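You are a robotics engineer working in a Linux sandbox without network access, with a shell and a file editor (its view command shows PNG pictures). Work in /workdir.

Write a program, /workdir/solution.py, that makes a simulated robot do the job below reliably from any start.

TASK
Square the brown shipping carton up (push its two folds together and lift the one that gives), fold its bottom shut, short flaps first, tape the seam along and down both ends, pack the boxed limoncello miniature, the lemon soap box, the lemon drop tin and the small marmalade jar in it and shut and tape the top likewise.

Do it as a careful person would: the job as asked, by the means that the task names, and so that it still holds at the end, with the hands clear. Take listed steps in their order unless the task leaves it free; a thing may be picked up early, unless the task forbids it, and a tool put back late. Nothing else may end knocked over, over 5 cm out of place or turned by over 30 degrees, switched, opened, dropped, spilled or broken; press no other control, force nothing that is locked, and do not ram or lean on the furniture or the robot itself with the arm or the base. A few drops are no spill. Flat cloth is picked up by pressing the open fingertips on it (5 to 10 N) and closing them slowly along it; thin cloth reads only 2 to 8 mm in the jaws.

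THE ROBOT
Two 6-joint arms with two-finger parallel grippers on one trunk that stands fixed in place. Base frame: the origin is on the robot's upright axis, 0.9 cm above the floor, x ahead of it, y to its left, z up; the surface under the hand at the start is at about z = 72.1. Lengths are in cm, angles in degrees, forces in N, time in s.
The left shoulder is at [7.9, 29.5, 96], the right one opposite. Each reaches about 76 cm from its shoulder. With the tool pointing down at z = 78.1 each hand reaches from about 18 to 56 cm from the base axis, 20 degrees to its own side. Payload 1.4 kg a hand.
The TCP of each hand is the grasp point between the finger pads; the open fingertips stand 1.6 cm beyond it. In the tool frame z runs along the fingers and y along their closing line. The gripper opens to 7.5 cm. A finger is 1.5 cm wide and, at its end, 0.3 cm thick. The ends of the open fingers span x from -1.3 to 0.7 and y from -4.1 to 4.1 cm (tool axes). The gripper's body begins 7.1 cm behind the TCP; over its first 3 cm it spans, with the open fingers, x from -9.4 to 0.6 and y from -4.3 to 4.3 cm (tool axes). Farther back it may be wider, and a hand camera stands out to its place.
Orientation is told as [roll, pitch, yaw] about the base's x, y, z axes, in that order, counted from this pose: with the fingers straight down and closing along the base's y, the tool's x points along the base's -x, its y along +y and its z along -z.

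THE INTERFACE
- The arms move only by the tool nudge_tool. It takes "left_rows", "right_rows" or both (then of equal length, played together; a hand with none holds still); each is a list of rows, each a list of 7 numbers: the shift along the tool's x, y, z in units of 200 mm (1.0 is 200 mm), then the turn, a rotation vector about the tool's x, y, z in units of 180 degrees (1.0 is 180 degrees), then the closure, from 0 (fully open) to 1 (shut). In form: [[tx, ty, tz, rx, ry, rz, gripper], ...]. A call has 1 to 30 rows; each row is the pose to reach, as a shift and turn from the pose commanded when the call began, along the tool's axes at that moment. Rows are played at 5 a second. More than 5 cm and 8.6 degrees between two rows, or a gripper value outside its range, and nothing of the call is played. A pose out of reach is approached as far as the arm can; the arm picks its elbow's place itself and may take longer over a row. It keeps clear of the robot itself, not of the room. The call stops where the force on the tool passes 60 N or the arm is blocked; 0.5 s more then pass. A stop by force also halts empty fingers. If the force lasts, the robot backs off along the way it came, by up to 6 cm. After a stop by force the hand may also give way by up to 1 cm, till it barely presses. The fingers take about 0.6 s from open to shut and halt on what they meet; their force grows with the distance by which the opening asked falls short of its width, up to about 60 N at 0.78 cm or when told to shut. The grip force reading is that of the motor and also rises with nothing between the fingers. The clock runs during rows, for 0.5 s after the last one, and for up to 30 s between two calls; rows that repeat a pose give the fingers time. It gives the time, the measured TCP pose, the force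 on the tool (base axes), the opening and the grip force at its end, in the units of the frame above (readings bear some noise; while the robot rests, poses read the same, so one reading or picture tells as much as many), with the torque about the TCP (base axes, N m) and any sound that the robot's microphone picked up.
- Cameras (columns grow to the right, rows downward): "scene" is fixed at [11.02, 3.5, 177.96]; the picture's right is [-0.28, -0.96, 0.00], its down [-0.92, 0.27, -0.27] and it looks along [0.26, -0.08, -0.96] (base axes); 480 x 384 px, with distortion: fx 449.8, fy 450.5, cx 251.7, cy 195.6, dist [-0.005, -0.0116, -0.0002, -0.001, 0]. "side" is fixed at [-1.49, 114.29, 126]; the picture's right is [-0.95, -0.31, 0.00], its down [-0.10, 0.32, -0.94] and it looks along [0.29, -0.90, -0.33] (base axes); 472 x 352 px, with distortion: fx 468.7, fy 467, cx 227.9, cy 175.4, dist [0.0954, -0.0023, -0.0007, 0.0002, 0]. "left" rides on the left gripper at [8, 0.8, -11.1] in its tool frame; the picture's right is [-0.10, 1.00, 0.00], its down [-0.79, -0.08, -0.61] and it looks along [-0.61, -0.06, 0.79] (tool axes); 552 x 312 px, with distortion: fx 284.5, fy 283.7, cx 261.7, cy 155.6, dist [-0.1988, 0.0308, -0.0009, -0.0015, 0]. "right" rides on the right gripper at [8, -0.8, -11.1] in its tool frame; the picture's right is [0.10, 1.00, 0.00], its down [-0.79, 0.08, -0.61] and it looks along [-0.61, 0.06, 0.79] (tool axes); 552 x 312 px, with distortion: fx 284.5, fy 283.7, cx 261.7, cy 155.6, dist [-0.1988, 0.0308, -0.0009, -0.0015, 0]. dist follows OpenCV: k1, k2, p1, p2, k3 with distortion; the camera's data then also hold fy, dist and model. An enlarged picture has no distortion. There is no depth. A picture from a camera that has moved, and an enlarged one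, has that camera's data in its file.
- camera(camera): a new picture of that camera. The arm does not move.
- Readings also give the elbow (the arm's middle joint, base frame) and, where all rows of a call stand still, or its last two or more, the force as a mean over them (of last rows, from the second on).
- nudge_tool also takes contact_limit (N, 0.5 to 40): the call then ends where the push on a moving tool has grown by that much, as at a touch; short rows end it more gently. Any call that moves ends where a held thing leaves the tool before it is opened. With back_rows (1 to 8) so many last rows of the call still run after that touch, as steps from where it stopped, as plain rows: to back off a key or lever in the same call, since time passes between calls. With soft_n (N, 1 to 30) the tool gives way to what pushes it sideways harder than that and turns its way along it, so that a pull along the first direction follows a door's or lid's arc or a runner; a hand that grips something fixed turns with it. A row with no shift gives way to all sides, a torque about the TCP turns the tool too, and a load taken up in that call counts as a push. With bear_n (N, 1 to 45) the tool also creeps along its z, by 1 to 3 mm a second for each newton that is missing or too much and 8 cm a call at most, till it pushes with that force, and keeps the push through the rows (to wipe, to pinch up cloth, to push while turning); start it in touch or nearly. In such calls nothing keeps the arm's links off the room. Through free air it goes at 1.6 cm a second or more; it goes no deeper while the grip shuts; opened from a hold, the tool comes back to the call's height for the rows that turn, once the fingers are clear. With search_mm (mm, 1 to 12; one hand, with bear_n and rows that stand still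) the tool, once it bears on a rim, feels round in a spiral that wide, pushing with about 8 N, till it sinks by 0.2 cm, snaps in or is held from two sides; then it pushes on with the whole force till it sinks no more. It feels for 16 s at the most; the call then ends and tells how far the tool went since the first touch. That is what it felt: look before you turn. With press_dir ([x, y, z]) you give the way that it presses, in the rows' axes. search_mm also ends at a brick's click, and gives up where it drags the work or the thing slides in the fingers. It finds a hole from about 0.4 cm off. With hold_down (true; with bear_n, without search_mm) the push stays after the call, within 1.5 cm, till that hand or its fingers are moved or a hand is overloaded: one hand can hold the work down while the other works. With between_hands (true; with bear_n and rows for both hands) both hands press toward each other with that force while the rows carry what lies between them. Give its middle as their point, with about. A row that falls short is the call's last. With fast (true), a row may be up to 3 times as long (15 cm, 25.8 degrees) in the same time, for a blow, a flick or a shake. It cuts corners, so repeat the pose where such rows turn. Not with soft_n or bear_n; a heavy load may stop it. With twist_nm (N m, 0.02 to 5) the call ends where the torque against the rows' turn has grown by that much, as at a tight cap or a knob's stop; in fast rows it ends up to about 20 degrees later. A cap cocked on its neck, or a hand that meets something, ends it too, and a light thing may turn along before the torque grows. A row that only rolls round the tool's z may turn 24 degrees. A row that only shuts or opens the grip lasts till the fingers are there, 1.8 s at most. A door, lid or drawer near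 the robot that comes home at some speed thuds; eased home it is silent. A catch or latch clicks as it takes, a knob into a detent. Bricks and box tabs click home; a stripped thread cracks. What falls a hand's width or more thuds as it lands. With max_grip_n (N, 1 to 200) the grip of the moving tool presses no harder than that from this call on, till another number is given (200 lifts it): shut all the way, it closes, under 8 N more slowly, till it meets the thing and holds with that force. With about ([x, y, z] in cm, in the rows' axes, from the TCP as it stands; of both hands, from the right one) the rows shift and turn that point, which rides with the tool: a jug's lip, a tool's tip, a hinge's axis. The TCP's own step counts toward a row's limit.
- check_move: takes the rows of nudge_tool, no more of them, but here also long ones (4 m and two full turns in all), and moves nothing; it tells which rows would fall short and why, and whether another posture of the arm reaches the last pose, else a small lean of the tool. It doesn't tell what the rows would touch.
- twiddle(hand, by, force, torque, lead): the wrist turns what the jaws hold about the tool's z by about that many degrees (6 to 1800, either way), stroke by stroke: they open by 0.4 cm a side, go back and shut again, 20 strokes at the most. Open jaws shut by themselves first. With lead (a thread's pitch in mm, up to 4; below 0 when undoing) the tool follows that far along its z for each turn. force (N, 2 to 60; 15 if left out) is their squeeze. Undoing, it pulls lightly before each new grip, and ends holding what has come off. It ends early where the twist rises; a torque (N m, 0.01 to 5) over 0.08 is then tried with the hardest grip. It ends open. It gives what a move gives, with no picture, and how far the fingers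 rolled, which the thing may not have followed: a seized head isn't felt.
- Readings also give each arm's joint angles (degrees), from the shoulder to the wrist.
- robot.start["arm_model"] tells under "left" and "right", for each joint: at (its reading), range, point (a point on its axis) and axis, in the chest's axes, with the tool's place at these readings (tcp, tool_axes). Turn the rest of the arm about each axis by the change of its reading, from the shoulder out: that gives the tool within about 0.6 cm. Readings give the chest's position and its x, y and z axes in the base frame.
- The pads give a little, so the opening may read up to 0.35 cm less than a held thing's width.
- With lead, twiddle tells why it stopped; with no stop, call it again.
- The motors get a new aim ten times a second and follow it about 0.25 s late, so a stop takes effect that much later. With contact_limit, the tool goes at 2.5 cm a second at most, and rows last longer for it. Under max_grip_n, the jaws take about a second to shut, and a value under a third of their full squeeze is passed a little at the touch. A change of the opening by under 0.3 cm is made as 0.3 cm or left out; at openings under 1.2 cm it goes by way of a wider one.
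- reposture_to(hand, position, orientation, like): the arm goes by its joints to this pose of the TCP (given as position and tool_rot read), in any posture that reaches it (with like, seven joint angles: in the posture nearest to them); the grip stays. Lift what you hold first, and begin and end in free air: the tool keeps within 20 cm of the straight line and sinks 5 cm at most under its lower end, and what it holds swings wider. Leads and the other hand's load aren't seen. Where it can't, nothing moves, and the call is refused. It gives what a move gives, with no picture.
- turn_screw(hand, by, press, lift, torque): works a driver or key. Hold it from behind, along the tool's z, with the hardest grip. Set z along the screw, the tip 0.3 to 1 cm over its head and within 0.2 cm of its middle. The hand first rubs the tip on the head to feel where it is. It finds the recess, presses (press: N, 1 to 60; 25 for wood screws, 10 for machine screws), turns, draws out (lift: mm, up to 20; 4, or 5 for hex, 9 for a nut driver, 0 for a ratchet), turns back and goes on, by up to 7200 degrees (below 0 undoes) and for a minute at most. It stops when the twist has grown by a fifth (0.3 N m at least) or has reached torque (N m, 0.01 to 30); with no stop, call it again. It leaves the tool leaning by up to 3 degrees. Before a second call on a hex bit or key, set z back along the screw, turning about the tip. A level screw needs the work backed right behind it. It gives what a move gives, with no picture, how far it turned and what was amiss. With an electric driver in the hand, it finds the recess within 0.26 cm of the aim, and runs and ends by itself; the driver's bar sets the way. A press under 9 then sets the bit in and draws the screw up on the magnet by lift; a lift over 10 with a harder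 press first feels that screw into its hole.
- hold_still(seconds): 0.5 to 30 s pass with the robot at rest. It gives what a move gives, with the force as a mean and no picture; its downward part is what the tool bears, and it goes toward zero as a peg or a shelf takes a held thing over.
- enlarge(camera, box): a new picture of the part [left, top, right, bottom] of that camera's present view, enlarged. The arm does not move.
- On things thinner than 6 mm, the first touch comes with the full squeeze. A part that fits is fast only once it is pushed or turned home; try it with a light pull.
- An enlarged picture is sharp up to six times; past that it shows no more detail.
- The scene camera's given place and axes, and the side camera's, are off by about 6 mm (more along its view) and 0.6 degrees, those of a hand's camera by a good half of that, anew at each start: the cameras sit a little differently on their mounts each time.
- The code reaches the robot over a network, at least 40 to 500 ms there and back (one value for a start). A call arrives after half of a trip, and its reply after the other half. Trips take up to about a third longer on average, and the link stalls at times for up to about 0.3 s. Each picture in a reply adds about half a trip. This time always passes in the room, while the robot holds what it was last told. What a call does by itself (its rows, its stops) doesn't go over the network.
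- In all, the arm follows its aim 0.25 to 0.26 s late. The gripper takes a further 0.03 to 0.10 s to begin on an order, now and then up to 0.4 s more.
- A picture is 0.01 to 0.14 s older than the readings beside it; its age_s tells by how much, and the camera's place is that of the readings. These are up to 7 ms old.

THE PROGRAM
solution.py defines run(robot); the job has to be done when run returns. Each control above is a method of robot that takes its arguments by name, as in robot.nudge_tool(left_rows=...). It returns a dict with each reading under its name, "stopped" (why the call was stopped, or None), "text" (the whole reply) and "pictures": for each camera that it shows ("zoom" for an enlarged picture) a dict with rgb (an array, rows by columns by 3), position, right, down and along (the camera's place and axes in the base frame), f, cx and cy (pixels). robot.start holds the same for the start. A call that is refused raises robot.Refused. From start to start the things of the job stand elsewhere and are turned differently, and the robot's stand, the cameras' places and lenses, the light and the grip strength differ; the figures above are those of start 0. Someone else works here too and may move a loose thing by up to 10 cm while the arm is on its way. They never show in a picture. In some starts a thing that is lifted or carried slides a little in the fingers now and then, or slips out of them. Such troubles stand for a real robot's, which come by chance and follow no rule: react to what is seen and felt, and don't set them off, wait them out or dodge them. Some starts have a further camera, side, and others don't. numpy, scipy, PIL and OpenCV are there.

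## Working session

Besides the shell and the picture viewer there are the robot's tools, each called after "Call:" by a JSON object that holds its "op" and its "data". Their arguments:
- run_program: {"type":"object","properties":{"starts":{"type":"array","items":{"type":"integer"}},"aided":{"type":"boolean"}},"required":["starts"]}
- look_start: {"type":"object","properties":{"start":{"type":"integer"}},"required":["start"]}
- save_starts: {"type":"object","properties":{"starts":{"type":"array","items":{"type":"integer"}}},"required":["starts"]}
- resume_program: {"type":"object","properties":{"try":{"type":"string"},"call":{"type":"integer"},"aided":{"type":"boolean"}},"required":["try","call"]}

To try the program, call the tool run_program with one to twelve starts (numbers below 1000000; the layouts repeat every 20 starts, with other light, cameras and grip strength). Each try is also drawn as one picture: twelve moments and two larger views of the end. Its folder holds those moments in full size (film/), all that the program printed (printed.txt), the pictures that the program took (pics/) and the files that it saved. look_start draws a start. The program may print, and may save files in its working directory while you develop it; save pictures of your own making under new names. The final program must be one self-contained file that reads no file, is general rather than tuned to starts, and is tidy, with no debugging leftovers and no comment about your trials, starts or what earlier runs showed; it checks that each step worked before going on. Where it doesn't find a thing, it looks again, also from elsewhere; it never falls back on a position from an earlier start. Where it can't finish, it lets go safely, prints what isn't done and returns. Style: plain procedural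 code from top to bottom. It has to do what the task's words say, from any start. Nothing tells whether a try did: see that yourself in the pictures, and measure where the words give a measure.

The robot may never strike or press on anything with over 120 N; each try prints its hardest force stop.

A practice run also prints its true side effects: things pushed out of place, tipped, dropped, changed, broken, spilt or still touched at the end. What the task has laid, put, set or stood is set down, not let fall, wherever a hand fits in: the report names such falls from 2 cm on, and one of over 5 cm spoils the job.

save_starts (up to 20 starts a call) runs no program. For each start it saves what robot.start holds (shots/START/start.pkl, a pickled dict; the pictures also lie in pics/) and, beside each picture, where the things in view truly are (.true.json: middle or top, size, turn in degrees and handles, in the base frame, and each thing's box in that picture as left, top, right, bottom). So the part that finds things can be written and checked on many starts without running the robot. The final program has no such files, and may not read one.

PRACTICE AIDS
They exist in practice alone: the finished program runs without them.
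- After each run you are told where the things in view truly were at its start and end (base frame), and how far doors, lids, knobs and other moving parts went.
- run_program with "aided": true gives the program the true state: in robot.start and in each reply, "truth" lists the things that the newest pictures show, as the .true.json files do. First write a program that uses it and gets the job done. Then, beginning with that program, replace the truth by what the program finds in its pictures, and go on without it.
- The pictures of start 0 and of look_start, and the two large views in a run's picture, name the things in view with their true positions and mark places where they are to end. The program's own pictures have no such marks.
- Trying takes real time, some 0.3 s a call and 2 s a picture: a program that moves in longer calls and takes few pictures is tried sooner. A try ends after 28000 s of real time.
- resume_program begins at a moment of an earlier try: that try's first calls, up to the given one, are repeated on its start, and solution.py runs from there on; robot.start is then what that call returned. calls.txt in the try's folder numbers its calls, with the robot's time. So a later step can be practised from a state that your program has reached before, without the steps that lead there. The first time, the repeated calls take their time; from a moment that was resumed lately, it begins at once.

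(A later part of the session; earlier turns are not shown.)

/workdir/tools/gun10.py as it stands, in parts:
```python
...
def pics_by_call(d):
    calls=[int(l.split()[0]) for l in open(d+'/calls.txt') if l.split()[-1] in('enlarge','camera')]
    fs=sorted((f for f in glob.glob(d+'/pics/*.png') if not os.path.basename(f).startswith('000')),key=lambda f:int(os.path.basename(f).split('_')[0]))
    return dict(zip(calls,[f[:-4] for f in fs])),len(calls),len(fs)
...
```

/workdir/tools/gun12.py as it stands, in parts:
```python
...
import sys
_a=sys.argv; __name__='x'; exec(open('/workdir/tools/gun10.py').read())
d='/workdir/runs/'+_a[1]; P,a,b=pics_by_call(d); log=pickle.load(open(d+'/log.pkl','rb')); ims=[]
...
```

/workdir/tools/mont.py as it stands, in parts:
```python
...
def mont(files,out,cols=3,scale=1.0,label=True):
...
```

Call:
{"op": "run_program", "data": {"starts": [180,182,183,188,192,193,194,195,196,197,199,201]}}

```text
start 180: the program ran to its end; ended at 1741 s after 941 calls; force stops 0; side effects: none; picture: runs/125_start180/film.png
truly, at the start (base frame, cm): brown shipping carton middle [35.2, -8.7, 72.3], turned -103.0 degrees; boxed limoncello miniature middle [48.3, 17.9, 74.9], turned -18.0 degrees; brown shipping carton inside top [30.9, -7.7, 80.0], turned -103.0 degrees; lemon soap box middle [45.3, 10.3, 74.5], turned -18.0 degrees; lemon drop tin middle [47.3, 29.1, 74.5], turned -21.0 degrees; small marmalade jar middle [56.5, 25.5, 75.1], turned -21.0 degrees; brown shipping carton left wall middle [36.0, -5.3, 72.9], turned to 2.0 degrees (shut 90.0, open 0.0); brown shipping carton left bottom flap middle [27.8, -3.3, 72.9], turned to 0.0 degrees (shut 90.0, open 0.0); brown shipping carton front bottom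 flap middle [26.6, -6.6, 72.3], turned to 0.0 degrees (shut 90.0, open 0.0); brown shipping carton left top flap middle [44.3, -7.3, 72.9], turned to 0.0 degrees (shut 90.0, open 0.0); brown shipping carton front top flap middle [43.9, -10.8, 72.3], turned to 0.0 degrees (shut 90.0, open 0.0); terracotta tile middle [41.7, 62.7, 72.6], turned -98.0 degrees; brown shipping carton back wall middle [31.7, -23.3, 73.2], turned to 178.0 degrees (shut 90.0, open 0.0); brown shipping carton back bottom flap middle [23.1, -21.2, 73.2], turned to 0.0 degrees (shut 90.0, open 0.0); brown shipping carton back top flap middle [40.4, -25.3, 73.2], turned to 0.0 degrees (shut 90.0, open 0.0); folded blue t-shirt middle [60.8, 58.9, 77.3], turned -98.0 degrees
truly, at the end (base frame, cm): brown shipping carton middle [50.7, -9.6, 77.3], turned -45.0 degrees; boxed limoncello miniature middle [47.7, -9.6, 74.7], turned 135.0 degrees; brown shipping carton inside top [45.3, -15.0, 72.9], turned -45.0 degrees; lemon soap box middle [40.5, -11.9, 74.3], turned 138.0 degrees; lemon drop tin middle [41.0, -12.1, 77.4], turned -160.0 degrees; small marmalade jar middle [42.6, -19.3, 74.6], turned -142.0 degrees; brown shipping carton back top flap middle [42.7, -17.9, 82.4], turned to 90.3 degrees (shut 90.0, open 0.0)
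truly, parts that move: brown shipping carton left wall turns from 90 (shut) to 0 (open) degrees: 2 at the start, 2 to 135 on the way, 88.9 at the end; brown shipping carton left bottom flap turns from 90 (shut) to 0 (open) degrees: 0 at the start, -0.9 to 154.3 on the way, 89.7 at the end; brown shipping carton front bottom flap turns from 90 (shut) to 0 (open) degrees: 0 at the start, -2.2 to 90.3 on the way, 90 at the end; brown shipping carton left top flap turns from 90 (shut) to 0 (open) degrees: 0 at the start, -55.3 to 107.7 on the way, 90 at the end; brown shipping carton front top flap turns from 90 (shut) to 0 (open) degrees: 0 at the start, -1.4 to 90.3 on the way, 90.3 at the end; brown shipping carton back wall turns from 90 (shut) to 0 (open) degrees: 178 at the start, 45 to 178 on the way, 91.1 at the end; brown shipping carton back bottom flap turns from 90 (shut) to 0 (open) degrees: 0 at the start, -1.7 to 90.3 on the way, 90 at the end; brown shipping carton back top flap turns from 90 (shut) to 0 (open) degrees: 0 at the start, -6.6 to 90.3 on the way, 90.3 at the end
The carton is packed, and taped at both ends.

start 182: the program ran to its end; ended at 2271 s after 1039 calls; force stops 0; side effects: none; picture: runs/125_start182/film.png
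truly, at the start (base frame, cm): brown shipping carton middle [34.8, -30.2, 72.5], turned -95.0 degrees; boxed limoncello miniature middle [58.3, -7.5, 75.1], turned 59.0 degrees; brown shipping carton inside top [30.3, -29.8, 80.2], turned -95.0 degrees; lemon soap box middle [64.9, -11.9, 74.7], turned 59.0 degrees; lemon drop tin middle [47.7, -5.9, 74.6], turned 56.0 degrees; small marmalade jar middle [52.9, 1.8, 75.1], turned 56.0 degrees; brown shipping carton left bottom flap middle [26.6, -25.9, 73.2], turned to 0.0 degrees (shut 90.0, open 0.0); terracotta tile middle [54.9, 40.3, 72.8], turned 78.0 degrees; brown shipping carton front bottom flap middle [25.9, -29.4, 72.5], turned to 0.0 degrees (shut 90.0, open 0.0); brown shipping carton left wall middle [35.1, -26.7, 73.2], turned to 2.0 degrees (shut 90.0, open 0.0); brown shipping carton back bottom flap middle [24.6, -44.3, 73.4], turned to 0.0 degrees (shut 90.0, open 0.0); brown shipping carton back wall middle [33.5, -45.1, 73.4], turned to 178.0 degrees (shut 90.0, open 0.0); brown shipping carton left top flap middle [43.5, -27.4, 73.2], turned to 0.0 degrees (shut 90.0, open 0.0); brown shipping carton front top flap middle [43.6, -30.9, 72.5], turned to 0.0 degrees (shut 90.0, open 0.0); brown shipping carton back top flap middle [42.3, -45.9, 73.4], turned to 0.0 degrees (shut 90.0, open 0.0); folded blue t-shirt middle [73.7, 35.1, 77.5], turned -102.0 degrees
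truly, at the end (base frame, cm): brown shipping carton middle [43.1, -16.1, 77.6], turned -51.0 degrees; boxed limoncello miniature middle [39.7, -16.1, 75.0], turned 134.0 degrees; brown shipping carton inside top [37.1, -20.9, 73.1], turned -51.0 degrees; lemon soap box middle [32.9, -18.1, 74.6], turned 129.0 degrees; lemon drop tin middle [33.5, -18.0, 77.6], turned -124.0 degrees; small marmalade jar middle [37.2, -23.7, 74.9], turned 52.0 degrees; brown shipping carton back top flap middle [34.4, -23.8, 82.6], turned to 90.3 degrees (shut 90.0, open 0.0); brown shipping carton back wall middle [31.5, -26.2, 77.6], turned to 92.0 degrees (shut 90.0, open 0.0); brown shipping carton front top flap middle [40.1, -18.5, 82.6], turned to 90.3 degrees (shut 90.0, open 0.0); brown shipping carton left top flap middle [32.7, -15.3, 82.3], turned to 90.0 degrees (shut 90.0, open 0.0)
truly, parts that move: brown shipping carton left bottom flap turns from 90 (shut) to 0 (open) degrees: 0 at the start, -0.1 to 156.9 on the way, 89.7 at the end; brown shipping carton front bottom flap turns from 90 (shut) to 0 (open) degrees: 0 at the start, -3.6 to 90.3 on the way, 90 at the end; brown shipping carton left wall turns from 90 (shut) to 0 (open) degrees: 2 at the start, 2 to 135 on the way, 88 at the end; brown shipping carton back bottom flap turns from 90 (shut) to 0 (open) degrees: 0 at the start, -3.4 to 90.3 on the way, 90 at the end; brown shipping carton back wall turns from 90 (shut) to 0 (open) degrees: 178 at the start, 45 to 178 on the way, 92 at the end; brown shipping carton left top flap turns from 90 (shut) to 0 (open) degrees: 0 at the start, -56.4 to 107 on the way, 90 at the end; brown shipping carton front top flap turns from 90 (shut) to 0 (open) degrees: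 0 at the start, -2.8 to 90.3 on the way, 90.3 at the end; brown shipping carton back top flap turns from 90 (shut) to 0 (open) degrees: 0 at the start, -2.2 to 90.3 on the way, 90.3 at the end
The carton is packed, and taped at both ends.

start 183: the program ran to its end; ended at 1967 s after 946 calls; force stops 0; side effects: none; picture: runs/125_start183/film.png
truly, at the start (base frame, cm): brown shipping carton middle [37.4, -17.9, 73.1], turned -74.0 degrees; boxed limoncello miniature middle [49.3, 16.1, 75.5], turned -150.0 degrees; brown shipping carton inside top [33.1, -19.1, 80.7], turned -74.0 degrees; lemon soap box middle [45.3, 24.0, 75.1], turned -150.0 degrees; lemon drop tin middle [58.5, 8.6, 75.2], turned -153.0 degrees; small marmalade jar middle [50.0, 4.2, 75.7], turned -153.0 degrees; terracotta tile middle [41.5, 59.3, 73.3], turned -94.0 degrees; brown shipping carton left bottom flap middle [28.2, -16.8, 73.7], turned to 0.0 degrees (shut 90.0, open 0.0); brown shipping carton front bottom flap middle [28.8, -20.3, 73.1], turned to 0.0 degrees (shut 90.0, open 0.0); brown shipping carton left wall middle [36.4, -14.5, 73.7], turned to 2.0 degrees (shut 90.0, open 0.0); brown shipping carton back bottom flap middle [33.0, -34.7, 74.0], turned to 0.0 degrees (shut 90.0, open 0.0); brown shipping carton back wall middle [41.5, -32.3, 74.0], turned to 178.0 degrees (shut 90.0, open 0.0); brown shipping carton left top flap middle [44.6, -12.1, 73.7], turned to 0.0 degrees (shut 90.0, open 0.0); brown shipping carton front top flap middle [45.9, -15.4, 73.1], turned to 0.0 degrees (shut 90.0, open 0.0); folded blue t-shirt middle [60.8, 57.1, 78.0], turned -94.0 degrees; brown shipping carton back top flap middle [50.0, -29.8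, 74.0], turned to 0.0 degrees (shut 90.0, open 0.0)
truly, at the end (base frame, cm): brown shipping carton middle [53.2, -10.4, 78.1], turned -45.0 degrees; boxed limoncello miniature middle [49.8, -10.7, 75.3], turned 139.0 degrees; brown shipping carton inside top [47.8, -15.8, 73.7], turned -45.0 degrees; lemon soap box middle [43.3, -13.1, 75.0], turned 135.0 degrees; lemon drop tin middle [43.7, -13.5, 77.9], turned -31.0 degrees; small marmalade jar middle [47.7, -18.0, 75.4], turned -177.0 degrees
truly, parts that move: brown shipping carton left bottom flap turns from 90 (shut) to 0 (open) degrees: 0 at the start, -0.1 to 153.2 on the way, 89.7 at the end; brown shipping carton front bottom flap turns from 90 (shut) to 0 (open) degrees: 0 at the start, -4.1 to 90.3 on the way, 90 at the end; brown shipping carton left wall turns from 90 (shut) to 0 (open) degrees: 2 at the start, 2 to 135 on the way, 88.4 at the end; brown shipping carton back bottom flap turns from 90 (shut) to 0 (open) degrees: 0 at the start, -4.2 to 90.3 on the way, 90 at the end; brown shipping carton back wall turns from 90 (shut) to 0 (open) degrees: 178 at the start, 45 to 178 on the way, 91.6 at the end; brown shipping carton left top flap turns from 90 (shut) to 0 (open) degrees: 0 at the start, -53.2 to 113.3 on the way, 90 at the end; brown shipping carton front top flap turns from 90 (shut) to 0 (open) degrees: 0 at the start, -2 to 90.3 on the way, 90.3 at the end; brown shipping carton back top flap turns from 90 (shut) to 0 (open) degrees: 0 at the start, -5.6 to 90.3 on the way, 90.3 at the end
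The carton is packed, and taped at both ends.

start 188: the program ran to its end; ended at 2219 s after 997 calls; force stops 0; side effects: none; picture: runs/125_start188/film.png
truly, at the start (base frame, cm): brown shipping carton middle [30.8, -9.9, 72.7], turned -13.0 degrees; boxed limoncello miniature middle [41.7, 19.4, 75.3], turned 72.0 degrees; brown shipping carton inside top [29.7, -14.3, 80.4], turned -13.0 degrees; lemon soap box middle [49.7, 16.3, 74.9], turned 72.0 degrees; lemon drop tin middle [30.0, 19.0, 74.7], turned 69.0 degrees; small marmalade jar middle [33.4, 27.6, 75.6], turned 69.0 degrees; brown shipping carton back bottom flap middle [43.3, -22.0, 73.7], turned to 0.0 degrees (shut 90.0, open 0.0); brown shipping carton front bottom flap middle [28.7, -18.6, 72.7], turned to 0.0 degrees (shut 90.0, open 0.0); brown shipping carton left bottom flap middle [25.4, -17.4, 73.4], turned to 0.0 degrees (shut 90.0, open 0.0); brown shipping carton back wall middle [45.4, -13.3, 73.7], turned to 178.0 degrees (shut 90.0, open 0.0); brown shipping carton left wall middle [27.3, -9.1, 73.4], turned to 2.0 degrees (shut 90.0, open 0.0); brown shipping carton back top flap middle [47.4, -4.7, 73.7], turned to 0.0 degrees (shut 90.0, open 0.0); order board middle [39.8, 20.2, 73.0], turned 69.0 degrees; brown shipping carton front top flap middle [32.8, -1.3, 72.7], turned to 0.0 degrees (shut 90.0, open 0.0); brown shipping carton left top flap middle [29.3, -0.9, 73.4], turned to 0.0 degrees (shut 90.0, open 0.0); brown shipping carton right top flap middle [50.7, -5.9, 73.0], turned to -0.0 degrees (shut 90.0, open 0.0)
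truly, at the end (base frame, cm): brown shipping carton middle [52.5, -7.9, 77.8], turned -44.0 degrees; boxed limoncello miniature middle [49.2, -8.0, 75.3], turned 138.0 degrees; brown shipping carton inside top [47.2, -13.4, 73.3], turned -44.0 degrees; lemon soap box middle [42.1, -10.6, 74.8], turned -45.0 degrees; lemon drop tin middle [43.1, -10.8, 77.8], turned 61.0 degrees; small marmalade jar middle [47.3, -15.2, 75.3], turned -54.0 degrees
truly, parts that move: brown shipping carton back bottom flap turns from 90 (shut) to 0 (open) degrees: 0 at the start, -1.7 to 90.3 on the way, 90 at the end; brown shipping carton front bottom flap turns from 90 (shut) to 0 (open) degrees: 0 at the start, -1.2 to 90.3 on the way, 90 at the end; brown shipping carton left bottom flap turns from 90 (shut) to 0 (open) degrees: 0 at the start, -0.5 to 153.5 on the way, 89.7 at the end; brown shipping carton back wall turns from 90 (shut) to 0 (open) degrees: 178 at the start, 45 to 178 on the way, 91.2 at the end; brown shipping carton left wall turns from 90 (shut) to 0 (open) degrees: 2 at the start, 2 to 135 on the way, 88.8 at the end; brown shipping carton back top flap turns from 90 (shut) to 0 (open) degrees: 0 at the start, -5.6 to 90.3 on the way, 90.3 at the end; brown shipping carton front top flap turns from 90 (shut) to 0 (open) degrees: 0 at the start, -1.4 to 90.3 on the way, 90.3 at the end; brown shipping carton left top flap turns from 90 (shut) to 0 (open) degrees: 0 at the start, -52.6 to 111.5 on the way, 90 at the end
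The carton is packed, and taped at both ends.

start 192: the program ran to its end; ended at 1879 s after 888 calls; force stops 0; side effects: none; picture: runs/125_start192/film.png
truly, at the start (base frame, cm): brown shipping carton middle [25.0, -27.7, 72.8], turned -126.0 degrees; boxed limoncello miniature middle [42.7, -0.6, 75.3], turned -60.0 degrees; brown shipping carton inside top [21.4, -25.1, 80.5], turned -126.0 degrees; lemon soap box middle [35.2, -4.4, 74.9], turned -60.0 degrees; lemon drop tin middle [49.9, 7.9, 74.9], turned -63.0 degrees; small marmalade jar middle [53.9, 0.1, 75.5], turned -63.0 degrees; brown shipping carton left wall middle [27.1, -24.8, 73.5], turned to 2.0 degrees (shut 90.0, open 0.0); brown shipping carton left top flap middle [34.0, -29.8, 73.5], turned to 0.0 degrees (shut 90.0, open 0.0); brown shipping carton front top flap middle [32.2, -32.8, 72.8], turned to 0.0 degrees (shut 90.0, open 0.0); brown shipping carton left bottom flap middle [20.2, -19.9, 73.5], turned to 0.0 degrees (shut 90.0, open 0.0); brown shipping carton front bottom flap middle [17.8, -22.5, 72.8], turned to 0.0 degrees (shut 90.0, open 0.0); terracotta tile middle [41.7, 44.4, 73.1], turned -103.0 degrees; brown shipping carton back wall middle [16.3, -39.9, 73.8], turned to 178.0 degrees (shut 90.0, open 0.0); brown shipping carton back top flap middle [23.5, -45.0, 73.8], turned to 0.0 degrees (shut 90.0, open 0.0); brown shipping carton back bottom flap middle [9.1, -34.7, 73.8], turned to 0.0 degrees (shut 90.0, open 0.0); folded blue t-shirt middle [60.4, 39.1, 77.8], turned -103.0 degrees
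truly, at the end (base frame, cm): brown shipping carton middle [51.0, -22.2, 77.9], turned -53.0 degrees; boxed limoncello miniature middle [47.8, -22.1, 75.2], turned -49.0 degrees; brown shipping carton inside top [44.8, -26.8, 73.4], turned -53.0 degrees; lemon soap box middle [40.5, -23.4, 74.9], turned 127.0 degrees; lemon drop tin middle [41.3, -24.2, 77.8], turned 17.0 degrees; small marmalade jar middle [44.3, -29.2, 75.3], turned -97.0 degrees; brown shipping carton back top flap middle [42.1, -29.6, 83.0], turned to 90.3 degrees (shut 90.0, open 0.0); brown shipping carton right top flap middle [49.3, -33.0, 82.6], turned to 90.0 degrees (shut 90.0, open 0.0); brown shipping carton left top flap middle [40.7, -21.1, 82.6], turned to 90.0 degrees (shut 90.0, open 0.0); brown shipping carton back wall middle [39.0, -31.9, 77.9], turned to 92.3 degrees (shut 90.0, open 0.0); brown shipping carton front top flap middle [47.9, -24.5, 83.0], turned to 90.3 degrees (shut 90.0, open 0.0)
truly, parts that move: brown shipping carton left wall turns from 90 (shut) to 0 (open) degrees: 2 at the start, 2 to 135 on the way, 87.7 at the end; brown shipping carton left top flap turns from 90 (shut) to 0 (open) degrees: 0 at the start, -48.6 to 102.3 on the way, 90 at the end; brown shipping carton front top flap turns from 90 (shut) to 0 (open) degrees: 0 at the start, -2.5 to 90.3 on the way, 90.3 at the end; brown shipping carton left bottom flap turns from 90 (shut) to 0 (open) degrees: 0 at the start, -0.4 to 154.4 on the way, 89.7 at the end; brown shipping carton front bottom flap turns from 90 (shut) to 0 (open) degrees: 0 at the start, -5.5 to 90.3 on the way, 90 at the end; brown shipping carton back wall turns from 90 (shut) to 0 (open) degrees: 178 at the start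, 45 to 178 on the way, 92.3 at the end; brown shipping carton back top flap turns from 90 (shut) to 0 (open) degrees: 0 at the start, -0.4 to 90.3 on the way, 90.3 at the end; brown shipping carton back bottom flap turns from 90 (shut) to 0 (open) degrees: 0 at the start, -5.3 to 90.3 on the way, 90 at the end
Trouble: the carton gives way to the tape gun
Trouble: a thing slipped out of the right hand
The carton is packed, and taped at both ends.

start 193: the program ran to its end; ended at 1790 s after 934 calls; force stops 0; side effects: none; picture: runs/125_start193/film.png
truly, at the start (base frame, cm): brown shipping carton middle [38.7, -27.6, 72.3], turned -112.0 degrees; boxed limoncello miniature middle [48.2, 4.4, 74.9], turned 155.0 degrees; brown shipping carton inside top [34.5, -26.0, 80.0], turned -112.0 degrees; lemon soap box middle [52.0, 11.6, 74.5], turned 155.0 degrees; lemon drop tin middle [47.8, -6.7, 74.4], turned 152.0 degrees; small marmalade jar middle [39.1, -2.1, 74.9], turned 152.0 degrees; brown shipping carton left wall middle [40.0, -24.3, 73.0], turned to 2.0 degrees (shut 90.0, open 0.0); brown shipping carton left bottom flap middle [32.1, -21.2, 73.0], turned to 0.0 degrees (shut 90.0, open 0.0); brown shipping carton front bottom flap middle [30.4, -24.3, 72.3], turned to 0.0 degrees (shut 90.0, open 0.0); terracotta tile middle [37.2, 49.5, 72.6], turned -91.0 degrees; brown shipping carton left top flap middle [47.8, -27.5, 73.0], turned to 0.0 degrees (shut 90.0, open 0.0); folded blue t-shirt middle [56.7, 48.3, 77.3], turned -90.0 degrees; brown shipping carton front top flap middle [46.9, -30.9, 72.3], turned to 0.0 degrees (shut 90.0, open 0.0); brown shipping carton back wall middle [33.1, -41.5, 73.2], turned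 to 178.0 degrees (shut 90.0, open 0.0); brown shipping carton back bottom flap middle [24.9, -38.2, 73.2], turned to 0.0 degrees (shut 90.0, open 0.0); folded blue t-shirt middle [56.7, 47.8, 75.2], turned -89.0 degrees
truly, at the end (base frame, cm): brown shipping carton middle [40.2, -18.2, 77.4], turned -55.0 degrees; boxed limoncello miniature middle [37.1, -17.5, 74.7], turned -55.0 degrees; brown shipping carton inside top [33.9, -22.6, 72.9], turned -55.0 degrees; lemon soap box middle [29.9, -18.9, 74.4], turned -54.0 degrees; lemon drop tin middle [30.2, -19.1, 77.4], turned -26.0 degrees; small marmalade jar middle [34.0, -25.0, 74.6], turned 97.0 degrees; brown shipping carton back top flap middle [30.8, -24.9, 82.4], turned to 90.3 degrees (shut 90.0, open 0.0); brown shipping carton right top flap middle [38.2, -28.7, 82.1], turned to 90.0 degrees (shut 90.0, open 0.0); brown shipping carton front top flap middle [37.1, -20.4, 82.4], turned to 90.3 degrees (shut 90.0, open 0.0); brown shipping carton back wall middle [27.7, -27.1, 77.4], turned to 90.4 degrees (shut 90.0, open 0.0); brown shipping carton left top flap middle [29.7, -16.6, 82.1], turned to 90.0 degrees (shut 90.0, open 0.0); brown shipping carton right wall middle [40.4, -31.8, 77.4], turned to 89.6 degrees (shut 90.0, open 0.0)
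truly, parts that move: brown shipping carton left wall turns from 90 (shut) to 0 (open) degrees: 2 at the start, 2 to 135 on the way, 89.6 at the end; brown shipping carton left bottom flap turns from 90 (shut) to 0 (open) degrees: 0 at the start, -0.1 to 154.7 on the way, 89.7 at the end; brown shipping carton front bottom flap turns from 90 (shut) to 0 (open) degrees: 0 at the start, -5.2 to 90.3 on the way, 90 at the end; brown shipping carton left top flap turns from 90 (shut) to 0 (open) degrees: 0 at the start, -55.8 to 113.4 on the way, 90 at the end; brown shipping carton front top flap turns from 90 (shut) to 0 (open) degrees: 0 at the start, -1.6 to 90.3 on the way, 90.3 at the end; brown shipping carton back wall turns from 90 (shut) to 0 (open) degrees: 178 at the start, 45 to 178 on the way, 90.4 at the end; brown shipping carton back bottom flap turns from 90 (shut) to 0 (open) degrees: 0 at the start, -5.8 to 90.3 on the way, 90 at the end; brown shipping carton right bottom flap turns from 90 (shut) to 0 (open) degrees: -0 at the start, -6.3 to 156 on the way, 89.7 at the end
The carton is packed, and taped at both ends.

start 194: the program ran to its end; ended at 1870 s after 997 calls; force stops 0; side effects: none; picture: runs/125_start194/film.png
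truly, at the start (base frame, cm): brown shipping carton middle [39.8, -17.6, 73.2], turned -66.0 degrees; boxed limoncello miniature middle [44.1, 11.1, 75.9], turned 61.0 degrees; brown shipping carton inside top [35.7, -19.5, 80.9], turned -66.0 degrees; lemon soap box middle [51.5, 6.4, 75.4], turned 61.0 degrees; lemon drop tin middle [32.4, 13.0, 75.4], turned 58.0 degrees; small marmalade jar middle [37.3, 20.8, 75.9], turned 58.0 degrees; order board middle [42.3, 12.2, 73.4], turned 58.0 degrees; brown shipping carton left bottom flap middle [30.6, -17.9, 73.8], turned to 0.0 degrees (shut 90.0, open 0.0); brown shipping carton left wall middle [38.3, -14.4, 73.8], turned to 2.0 degrees (shut 90.0, open 0.0); brown shipping carton front bottom flap middle [31.7, -21.3, 73.2], turned to 0.0 degrees (shut 90.0, open 0.0); brown shipping carton left top flap middle [46.1, -10.9, 73.8], turned to 0.0 degrees (shut 90.0, open 0.0); brown shipping carton front top flap middle [47.9, -14.0, 73.2], turned to 0.0 degrees (shut 90.0, open 0.0); brown shipping carton back bottom flap middle [37.8, -35.0, 74.1], turned to 0.0 degrees (shut 90.0, open 0.0); brown shipping carton back wall middle [45.9, -31.3, 74.1], turned to 178.0 degrees (shut 90.0, open 0.0); brown shipping carton back top flap middle [54.0, -27.6, 74.1], turned to 0.0 degrees (shut 90.0, open 0.0); brown shipping carton right top flap middle [55.1, -31.0, 73.5], turned to -0.0 degrees (shut 90.0, open 0.0)
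truly, at the end (base frame, cm): brown shipping carton middle [53.0, -11.9, 78.3], turned -46.0 degrees; boxed limoncello miniature middle [49.4, -12.0, 75.6], turned -45.0 degrees; brown shipping carton inside top [47.4, -17.2, 73.8], turned -46.0 degrees; lemon soap box middle [42.7, -14.0, 75.3], turned 132.0 degrees; lemon drop tin middle [43.2, -14.3, 78.4], turned 46.0 degrees; small marmalade jar middle [47.4, -19.0, 75.5], turned -29.0 degrees; brown shipping carton back top flap middle [44.7, -20.0, 83.3], turned to 90.3 degrees (shut 90.0, open 0.0)
truly, parts that move: brown shipping carton left bottom flap turns from 90 (shut) to 0 (open) degrees: 0 at the start, -0.5 to 155.5 on the way, 89.7 at the end; brown shipping carton left wall turns from 90 (shut) to 0 (open) degrees: 2 at the start, 2 to 135 on the way, 89.5 at the end; brown shipping carton front bottom flap turns from 90 (shut) to 0 (open) degrees: 0 at the start, -2.8 to 90.3 on the way, 90 at the end; brown shipping carton left top flap turns from 90 (shut) to 0 (open) degrees: 0 at the start, -60.1 to 112.2 on the way, 90 at the end; brown shipping carton front top flap turns from 90 (shut) to 0 (open) degrees: 0 at the start, -2.6 to 90.3 on the way, 90.3 at the end; brown shipping carton back bottom flap turns from 90 (shut) to 0 (open) degrees: 0 at the start, -2.5 to 90.3 on the way, 90 at the end; brown shipping carton back wall turns from 90 (shut) to 0 (open) degrees: 178 at the start, 45 to 178 on the way, 90.5 at the end; brown shipping carton back top flap turns from 90 (shut) to 0 (open) degrees: 0 at the start, -5.9 to 90.3 on the way, 90.3 at the end
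The carton is packed, and taped at both ends.

start 195: the program ran to its end; ended at 2264 s after 1139 calls; force stops 0; side effects: none; picture: runs/125_start195/film.png
truly, at the start (base frame, cm): brown shipping carton middle [49.6, -11.7, 72.2], turned -96.0 degrees; boxed limoncello miniature middle [62.2, 21.3, 74.7], turned 172.0 degrees; brown shipping carton inside top [45.1, -11.2, 79.9], turned -96.0 degrees; lemon soap box middle [63.9, 29.9, 74.3], turned 172.0 degrees; lemon drop tin middle [64.5, 9.8, 74.2], turned 169.0 degrees; small marmalade jar middle [55.7, 11.5, 74.8], turned 169.0 degrees; brown shipping carton left bottom flap middle [41.5, -7.3, 72.8], turned to 0.0 degrees (shut 90.0, open 0.0); brown shipping carton front bottom flap middle [40.7, -10.8, 72.2], turned to 0.0 degrees (shut 90.0, open 0.0); terracotta tile middle [45.8, 64.3, 72.5], turned -88.0 degrees; brown shipping carton back bottom flap middle [39.2, -25.7, 73.1], turned to 0.0 degrees (shut 90.0, open 0.0); brown shipping carton left wall middle [49.9, -8.2, 72.8], turned to 2.0 degrees (shut 90.0, open 0.0); brown shipping carton back wall middle [48.0, -26.6, 73.1], turned to 178.0 degrees (shut 90.0, open 0.0); brown shipping carton left top flap middle [58.4, -9.1, 72.8], turned to 0.0 degrees (shut 90.0, open 0.0); brown shipping carton front top flap middle [58.4, -12.6, 72.2], turned to 0.0 degrees (shut 90.0, open 0.0); folded blue t-shirt middle [65.2, 64.1, 77.2], turned -87.0 degrees; folded blue t-shirt middle [65.3, 63.6, 75.1], turned -86.0 degrees
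truly, at the end (base frame, cm): brown shipping carton middle [54.6, -5.3, 77.2], turned -41.0 degrees; boxed limoncello miniature middle [51.2, -5.9, 74.6], turned -37.0 degrees; brown shipping carton inside top [49.6, -11.2, 72.8], turned -41.0 degrees; lemon soap box middle [44.5, -8.8, 74.3], turned -41.0 degrees; lemon drop tin middle [45.1, -8.8, 77.3], turned -26.0 degrees; small marmalade jar middle [49.7, -13.1, 74.4], turned -139.0 degrees
truly, parts that move: brown shipping carton left bottom flap turns from 90 (shut) to 0 (open) degrees: 0 at the start, -0.7 to 158.9 on the way, 89.7 at the end; brown shipping carton front bottom flap turns from 90 (shut) to 0 (open) degrees: 0 at the start, -3.6 to 90.3 on the way, 90 at the end; brown shipping carton back bottom flap turns from 90 (shut) to 0 (open) degrees: 0 at the start, -3.3 to 90.3 on the way, 90 at the end; brown shipping carton left wall turns from 90 (shut) to 0 (open) degrees: 2 at the start, 2 to 135 on the way, 88.4 at the end; brown shipping carton back wall turns from 90 (shut) to 0 (open) degrees: 178 at the start, 45 to 178 on the way, 91.6 at the end; brown shipping carton left top flap turns from 90 (shut) to 0 (open) degrees: 0 at the start, -52.2 to 111.6 on the way, 90 at the end; brown shipping carton front top flap turns from 90 (shut) to 0 (open) degrees: 0 at the start, -3.2 to 90.3 on the way, 90.3 at the end; brown shipping carton back top flap turns from 90 (shut) to 0 (open) degrees: 0 at the start, -6.5 to 90.3 on the way, 90.3 at the end
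Trouble: the tape does not hold the bottom shut
The carton is packed, and taped at both ends.

start 196: the program ran to its end; ended at 1848 s after 984 calls; force stops 0; side effects: none; picture: runs/125_start196/film.png
truly, at the start (base frame, cm): brown shipping carton middle [39.3, -18.8, 73.0], turned -67.0 degrees; boxed limoncello miniature middle [45.1, 11.9, 75.6], turned -35.0 degrees; brown shipping carton inside top [35.2, -20.5, 80.7], turned -67.0 degrees; lemon soap box middle [39.9, 5.1, 75.1], turned -35.0 degrees; lemon drop tin middle [47.8, 23.3, 75.2], turned -38.0 degrees; small marmalade jar middle [55.4, 17.4, 75.8], turned -38.0 degrees; brown shipping carton left bottom flap middle [30.1, -18.9, 73.7], turned to 0.0 degrees (shut 90.0, open 0.0); brown shipping carton front bottom flap middle [31.1, -22.3, 73.0], turned to 0.0 degrees (shut 90.0, open 0.0); brown shipping carton left wall middle [37.9, -15.5, 73.7], turned to 2.0 degrees (shut 90.0, open 0.0); brown shipping carton back bottom flap middle [37.0, -36.0, 73.9], turned to 0.0 degrees (shut 90.0, open 0.0); brown shipping carton back wall middle [45.2, -32.5, 73.9], turned to 178.0 degrees (shut 90.0, open 0.0); brown shipping carton left top flap middle [45.7, -12.2, 73.7], turned to 0.0 degrees (shut 90.0, open 0.0); brown shipping carton front top flap middle [47.4, -15.3, 73.0], turned to 0.0 degrees (shut 90.0, open 0.0); terracotta tile middle [38.3, 55.7, 73.3], turned -87.0 degrees; brown shipping carton back top flap middle [53.3, -29.1, 73.9], turned to 0.0 degrees (shut 90.0, open 0.0); folded blue t-shirt middle [57.8, 55.7, 78.0], turned -87.0 degrees
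truly, at the end (base frame, cm): brown shipping carton middle [53.2, -14.0, 78.1], turned -46.0 degrees; boxed limoncello miniature middle [49.8, -14.3, 75.4], turned 136.0 degrees; brown shipping carton inside top [47.6, -19.3, 73.6], turned -46.0 degrees; lemon soap box middle [42.9, -16.5, 75.1], turned 133.0 degrees; lemon drop tin middle [43.4, -16.7, 78.2], turned 135.0 degrees; small marmalade jar middle [47.7, -21.3, 75.5], turned 167.0 degrees; brown shipping carton back top flap middle [45.2, -22.3, 83.1], turned to 90.3 degrees (shut 90.0, open 0.0)
truly, parts that move: brown shipping carton left bottom flap turns from 90 (shut) to 0 (open) degrees: 0 at the start, -0.3 to 157 on the way, 89.7 at the end; brown shipping carton front bottom flap turns from 90 (shut) to 0 (open) degrees: 0 at the start, -3.6 to 90.3 on the way, 90 at the end; brown shipping carton left wall turns from 90 (shut) to 0 (open) degrees: 2 at the start, 2 to 135 on the way, 87.7 at the end; brown shipping carton back bottom flap turns from 90 (shut) to 0 (open) degrees: 0 at the start, -3.8 to 90.3 on the way, 90 at the end; brown shipping carton back wall turns from 90 (shut) to 0 (open) degrees: 178 at the start, 45 to 178 on the way, 92.2 at the end; brown shipping carton left top flap turns from 90 (shut) to 0 (open) degrees: 0 at the start, -58.5 to 111.8 on the way, 90 at the end; brown shipping carton front top flap turns from 90 (shut) to 0 (open) degrees: 0 at the start, -3.6 to 90.3 on the way, 90.3 at the end; brown shipping carton back top flap turns from 90 (shut) to 0 (open) degrees: 0 at the start, -2.3 to 90.3 on the way, 90.3 at the end
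The carton is packed, and taped at both ends.

start 197: the program ran to its end; ended at 1939 s after 1052 calls; force stops 0; side effects: none; picture: runs/125_start197/film.png
truly, at the start (base frame, cm): boxed limoncello miniature middle [29.3, 21.7, 74.9], turned -64.0 degrees; brown shipping carton inside top [33.3, -11.3, 79.9], turned 14.0 degrees; lemon soap box middle [22.0, 18.5, 74.4], turned -64.0 degrees; lemon drop tin middle [36.4, 29.9, 74.4], turned -67.0 degrees; small marmalade jar middle [40.2, 21.2, 74.9], turned -67.0 degrees; brown shipping carton left wall middle [28.8, -7.8, 72.9], turned to 2.0 degrees (shut 90.0, open 0.0); brown shipping carton left bottom flap middle [30.9, -16.1, 72.9], turned to 0.0 degrees (shut 90.0, open 0.0); brown shipping carton front bottom flap middle [34.4, -15.6, 72.3], turned to 0.0 degrees (shut 90.0, open 0.0); brown shipping carton left top flap middle [26.7, 0.4, 72.9], turned to 0.0 degrees (shut 90.0, open 0.0); brown shipping carton front top flap middle [30.0, 1.6, 72.3], turned to 0.0 degrees (shut 90.0, open 0.0); order board middle [31.0, 22.4, 72.5], turned -67.0 degrees; brown shipping carton back wall middle [46.8, -3.3, 73.2], turned to 178.0 degrees (shut 90.0, open 0.0); brown shipping carton back bottom flap middle [49.0, -11.9, 73.2], turned to 0.0 degrees (shut 90.0, open 0.0); brown shipping carton back top flap middle [44.6, 5.3, 73.2], turned to 0.0 degrees (shut 90.0, open 0.0); brown shipping carton right top flap middle [48.1, 5.8, 72.5], turned to -0.0 degrees (shut 90.0, open 0.0); blue tape gun middle [46.6, -44.2, 75.0], turned 16.0 degrees
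truly, at the end (base frame, cm): brown shipping carton middle [54.9, -7.2, 77.3], turned -42.0 degrees; boxed limoncello miniature middle [52.0, -8.1, 74.8], turned -38.0 degrees; brown shipping carton inside top [49.8, -13.0, 72.9], turned -42.0 degrees; lemon soap box middle [44.6, -10.6, 74.4], turned -44.0 degrees; lemon drop tin middle [45.1, -10.6, 77.5], turned -178.0 degrees; small marmalade jar middle [50.1, -14.9, 74.6], turned -8.0 degrees
truly, parts that move: brown shipping carton left wall turns from 90 (shut) to 0 (open) degrees: 2 at the start, 2 to 135 on the way, 89.5 at the end; brown shipping carton left bottom flap turns from 90 (shut) to 0 (open) degrees: 0 at the start, -0.3 to 152 on the way, 89.7 at the end; brown shipping carton front bottom flap turns from 90 (shut) to 0 (open) degrees: 0 at the start, -2.6 to 90.3 on the way, 90 at the end; brown shipping carton left top flap turns from 90 (shut) to 0 (open) degrees: 0 at the start, -56 to 110.4 on the way, 90 at the end; brown shipping carton front top flap turns from 90 (shut) to 0 (open) degrees: 0 at the start, -3.2 to 90.3 on the way, 90.3 at the end; brown shipping carton back wall turns from 90 (shut) to 0 (open) degrees: 178 at the start, 45 to 178 on the way, 90.5 at the end; brown shipping carton back bottom flap turns from 90 (shut) to 0 (open) degrees: 0 at the start, -3 to 90.3 on the way, 90 at the end; brown shipping carton back top flap turns from 90 (shut) to 0 (open) degrees: 0 at the start, -2.1 to 90.3 on the way, 90.3 at the end
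The carton is packed, and taped at both ends.

start 199: the program ran to its end; ended at 3016 s after 1510 calls; force stops 0; side effects: none; picture: runs/125_start199/film.png
truly, at the start (base frame, cm): brown shipping carton middle [39.6, -8.4, 72.7], turned -61.0 degrees; boxed limoncello miniature middle [43.8, 19.7, 75.1], turned 126.0 degrees; brown shipping carton inside top [35.7, -10.5, 80.4], turned -61.0 degrees; lemon soap box middle [51.0, 24.4, 74.7], turned 126.0 degrees; lemon drop tin middle [37.7, 9.7, 74.9], turned 123.0 degrees; small marmalade jar middle [32.2, 18.1, 75.4], turned 123.0 degrees; brown shipping carton left bottom flap middle [30.4, -9.4, 73.3], turned to 0.0 degrees (shut 90.0, open 0.0); brown shipping carton front bottom flap middle [31.8, -12.7, 72.7], turned to 0.0 degrees (shut 90.0, open 0.0); brown shipping carton left wall middle [37.9, -5.3, 73.3], turned to 2.0 degrees (shut 90.0, open 0.0); order board middle [42.1, 18.6, 72.9], turned 123.0 degrees; brown shipping carton left top flap middle [45.3, -1.2, 73.3], turned to 0.0 degrees (shut 90.0, open 0.0); brown shipping carton front top flap middle [47.3, -4.1, 72.7], turned to 0.0 degrees (shut 90.0, open 0.0); brown shipping carton back bottom flap middle [39.0, -25.8, 73.6], turned to 0.0 degrees (shut 90.0, open 0.0); brown shipping carton back wall middle [46.8, -21.5, 73.6], turned to 178.0 degrees (shut 90.0, open 0.0); brown shipping carton back top flap middle [54.6, -17.2, 73.6], turned to 0.0 degrees (shut 90.0, open 0.0)
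truly, at the end (base frame, cm): brown shipping carton middle [54.1, -6.5, 77.7], turned -43.0 degrees; boxed limoncello miniature middle [50.5, -7.0, 75.0], turned 139.0 degrees; brown shipping carton inside top [49.0, -12.1, 73.3], turned -43.0 degrees; lemon soap box middle [44.2, -9.6, 74.6], turned 137.0 degrees; lemon drop tin middle [44.5, -9.6, 77.7], turned -73.0 degrees; small marmalade jar middle [49.4, -14.3, 75.2], turned -38.0 degrees
truly, parts that move: brown shipping carton left bottom flap turns from 90 (shut) to 0 (open) degrees: 0 at the start, -0.4 to 157.5 on the way, 89.7 at the end; brown shipping carton front bottom flap turns from 90 (shut) to 0 (open) degrees: 0 at the start, -4.1 to 90.3 on the way, 90 at the end; brown shipping carton left wall turns from 90 (shut) to 0 (open) degrees: 2 at the start, 2 to 135 on the way, 88.9 at the end; brown shipping carton left top flap turns from 90 (shut) to 0 (open) degrees: 0 at the start, -54 to 113.3 on the way, 90 at the end; brown shipping carton front top flap turns from 90 (shut) to 0 (open) degrees: 0 at the start, -2.3 to 90.3 on the way, 90.3 at the end; brown shipping carton back bottom flap turns from 90 (shut) to 0 (open) degrees: 0 at the start, -4.8 to 90.3 on the way, 90 at the end; brown shipping carton back wall turns from 90 (shut) to 0 (open) degrees: 178 at the start, 45 to 178 on the way, 91.1 at the end; brown shipping carton back top flap turns from 90 (shut) to 0 (open) degrees: 0 at the start, -2.3 to 90.3 on the way, 90.3 at the end
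Trouble: the tape gun is not back in its place
Trouble: the tape gun is not back in its place
Trouble: the tape gun is not back in its place
Trouble: the tape gun is not back in its place
Trouble: the tape gun is not back in its place
Not done: put the tape gun back

start 201: the program ran to its end; ended at 2123 s after 1141 calls; force stops 0; side effects: none; picture: runs/125_start201/film.png
truly, at the start (base frame, cm): brown shipping carton middle [41.6, -38.1, 73.7], turned -108.0 degrees; boxed limoncello miniature middle [50.9, -1.6, 76.3], turned 24.0 degrees; brown shipping carton inside top [37.3, -36.7, 81.4], turned -108.0 degrees; lemon soap box middle [54.2, -10.1, 75.9], turned 24.0 degrees; lemon drop tin middle [42.3, 7.2, 75.9], turned 21.0 degrees; small marmalade jar middle [51.4, 10.7, 76.3], turned 21.0 degrees; brown shipping carton front bottom flap middle [33.1, -35.3, 73.7], turned to 0.0 degrees (shut 90.0, open 0.0); brown shipping carton back bottom flap middle [28.5, -49.5, 74.6], turned to 0.0 degrees (shut 90.0, open 0.0); brown shipping carton left bottom flap middle [34.6, -32.1, 74.3], turned to 0.0 degrees (shut 90.0, open 0.0); brown shipping carton back wall middle [36.9, -52.3, 74.6], turned to 178.0 degrees (shut 90.0, open 0.0); brown shipping carton left wall middle [42.7, -34.7, 74.3], turned to 2.0 degrees (shut 90.0, open 0.0); brown shipping carton front top flap middle [50.0, -40.8, 73.7], turned to 0.0 degrees (shut 90.0, open 0.0); brown shipping carton back top flap middle [45.4, -55.1, 74.6], turned to 0.0 degrees (shut 90.0, open 0.0); brown shipping carton left top flap middle [50.8, -37.4, 74.3], turned to 0.0 degrees (shut 90.0, open 0.0); terracotta tile middle [55.4, 40.3, 73.9], turned -101.0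 degrees; blue tape gun middle [39.2, -73.0, 76.4], turned 7.0 degrees
truly, at the end (base frame, cm): brown shipping carton middle [45.6, -16.5, 78.7], turned -53.0 degrees; boxed limoncello miniature middle [42.5, -16.2, 76.2], turned 128.0 degrees; brown shipping carton inside top [39.4, -21.1, 74.3], turned -53.0 degrees; lemon soap box middle [34.8, -18.2, 75.8], turned -54.0 degrees; lemon drop tin middle [35.2, -18.5, 79.0], turned -172.0 degrees; small marmalade jar middle [39.3, -23.4, 76.0], turned -96.0 degrees; brown shipping carton back top flap middle [36.5, -23.6, 83.8], turned to 90.3 degrees (shut 90.0, open 0.0); brown shipping carton right top flap middle [43.9, -27.1, 83.4], turned to 90.0 degrees (shut 90.0, open 0.0); brown shipping carton back wall middle [33.4, -25.9, 78.7], turned to 90.8 degrees (shut 90.0, open 0.0); brown shipping carton front top flap middle [42.5, -18.8, 83.8], turned to 90.3 degrees (shut 90.0, open 0.0); brown shipping carton left top flap middle [35.1, -15.3, 83.4], turned to 90.0 degrees (shut 90.0, open 0.0)
truly, parts that move: brown shipping carton front bottom flap turns from 90 (shut) to 0 (open) degrees: 0 at the start, -5.1 to 90.3 on the way, 90 at the end; brown shipping carton back bottom flap turns from 90 (shut) to 0 (open) degrees: 0 at the start, -5.6 to 90.3 on the way, 90 at the end; brown shipping carton left bottom flap turns from 90 (shut) to 0 (open) degrees: 0 at the start, -0.4 to 157.1 on the way, 89.7 at the end; brown shipping carton back wall turns from 90 (shut) to 0 (open) degrees: 178 at the start, 45 to 178 on the way, 90.8 at the end; brown shipping carton left wall turns from 90 (shut) to 0 (open) degrees: 2 at the start, 2 to 135 on the way, 89.2 at the end; brown shipping carton front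 top flap turns from 90 (shut) to 0 (open) degrees: 0 at the start, -1.9 to 90.3 on the way, 90.3 at the end; brown shipping carton back top flap turns from 90 (shut) to 0 (open) degrees: 0 at the start, -6.1 to 90.3 on the way, 90.3 at the end; brown shipping carton left top flap turns from 90 (shut) to 0 (open) degrees: 0 at the start, -52 to 108.5 on the way, 90 at the end
The carton is packed, and taped at both ends.
```

View /workdir/runs/125_start199/film.png

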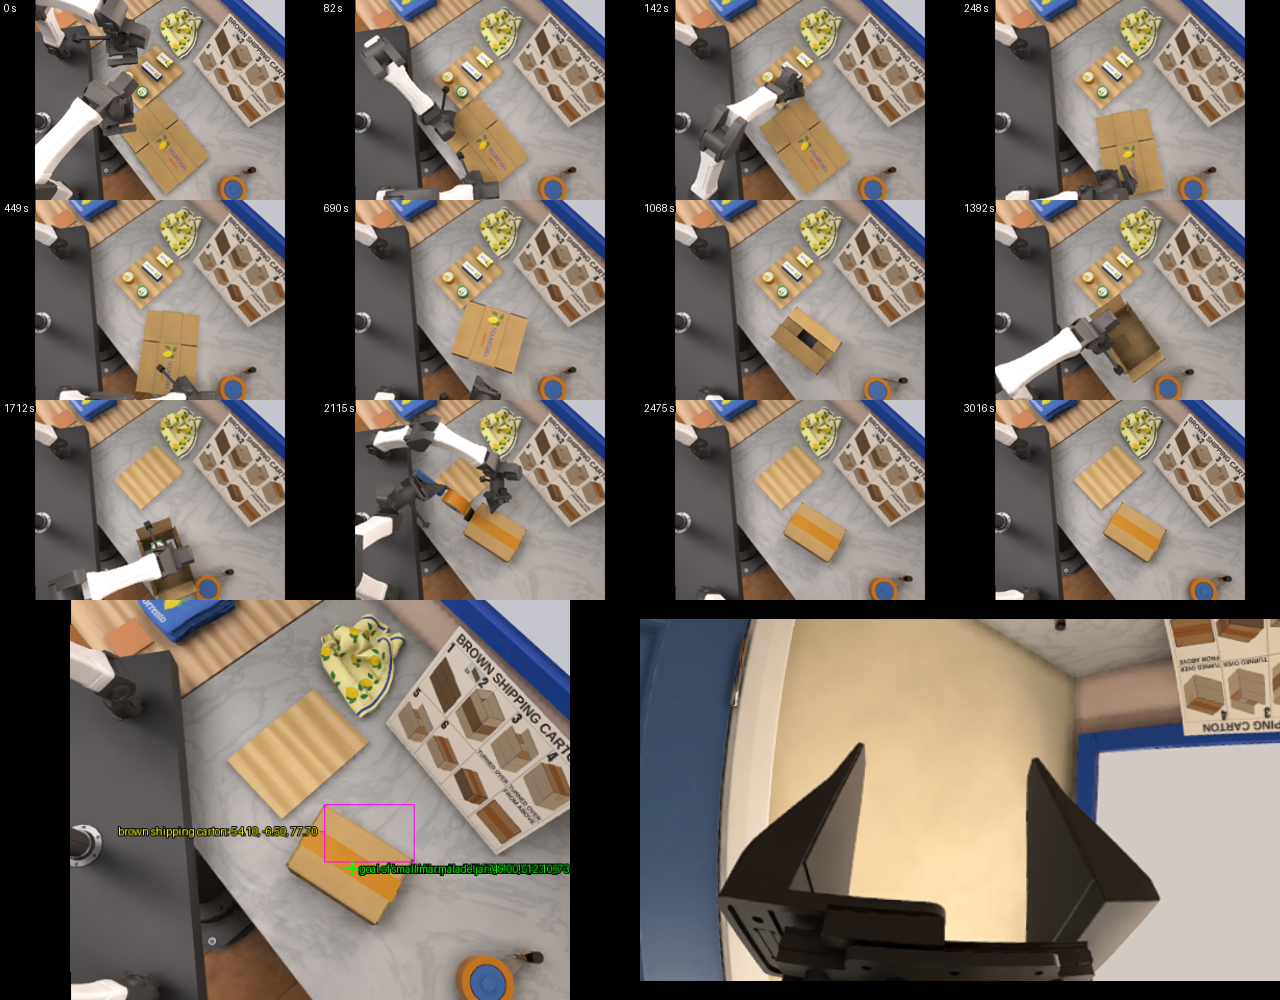

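```bash
cd /workdir; cp solution.py /tmp/solution_125.py; cp -r src /tmp/src_125; ls runs/125_start199; tail -45 runs/125_start199/calls.txt | tr '\n' ';'; cat > /tmp/t3.py <<'EOF'
import sys
_a=sys.argv
__name__='x'; exec(open('/workdir/tools/gun10.py').read())
ims=[]
d='/workdir/runs/'+_a[1]; P,a,b=pics_by_call(d); print(a,b)
ns=[n for n in P if int(_a[2])<=n<=int(_a[3])]; print(ns)
for n in ns[:int(_a[4]) if len(_a)>4 else 16]:
    im=cv2.resize(cv2.imread(P[n]+'.png'),(380,280)); cv2.putText(im,'%d'%(n),(5,20),0,0.6,(0,0,255),2); ims.append(im)
mont(ims,'/tmp/m.png',4)
EOF
cp /tmp/t3.py tools/pv.py; python3 tools/pv.py 125_start199 880 1200 0 2>/dev/null
```

```text
calls.txt
film
film.png
pics
printed.txt
solution.py
1466 2934.7 s nudge_tool;1467 2935.8 s hold_still;1468 2936.0 s camera;1469 2942.1 s nudge_tool;1470 2946.3 s nudge_tool;1471 2948.4 s nudge_tool;1472 2952.0 s nudge_tool;1473 2953.6 s nudge_tool;1474 2955.0 s nudge_tool;1475 2955.8 s nudge_tool;1476 2956.7 s nudge_tool;1477 2957.6 s nudge_tool;1478 2958.5 s nudge_tool;1479 2959.7 s nudge_tool;1480 2960.7 s nudge_tool;1481 2962.2 s nudge_tool;1482 2963.6 s nudge_tool;1483 2964.9 s nudge_tool;1484 2969.1 s nudge_tool;1485 2969.3 s enlarge;1486 2975.6 s nudge_tool;1487 2976.8 s hold_still;1488 2976.9 s camera;1489 2983.0 s nudge_tool;1490 2987.5 s nudge_tool;1491 2989.6 s nudge_tool;1492 2994.0 s nudge_tool;1493 2995.7 s nudge_tool;1494 2996.5 s nudge_tool;1495 2997.4 s nudge_tool;1496 2998.2 s nudge_tool;1497 2999.1 s nudge_tool;1498 2999.9 s nudge_tool;1499 3000.8 s nudge_tool;1500 3001.7 s nudge_tool;1501 3003.5 s nudge_tool;1502 3005.0 s nudge_tool;1503 3005.8 s nudge_tool;1504 3007.1 s nudge_tool;1505 3007.9 s nudge_tool;1506 3008.8 s nudge_tool;1507 3010.3 s nudge_tool;1508 3012.0 s nudge_tool;1509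 3015.9 s nudge_tool;1510 3016.0 s enlarge;166 166
[880, 889, 915, 934, 973, 1006, 1007, 1010, 1013, 1074, 1075, 1076, 1079, 1082, 1097, 1100, 1117, 1120, 1137, 1140, 1162, 1163, 1166, 1169, 1184, 1187]
```

```bash
cd /workdir && python3 tools/pv.py 125_start199 1074 1200 16
```

```text
166 166
[1074, 1075, 1076, 1079, 1082, 1097, 1100, 1117, 1120, 1137, 1140, 1162, 1163, 1166, 1169, 1184, 1187]
```

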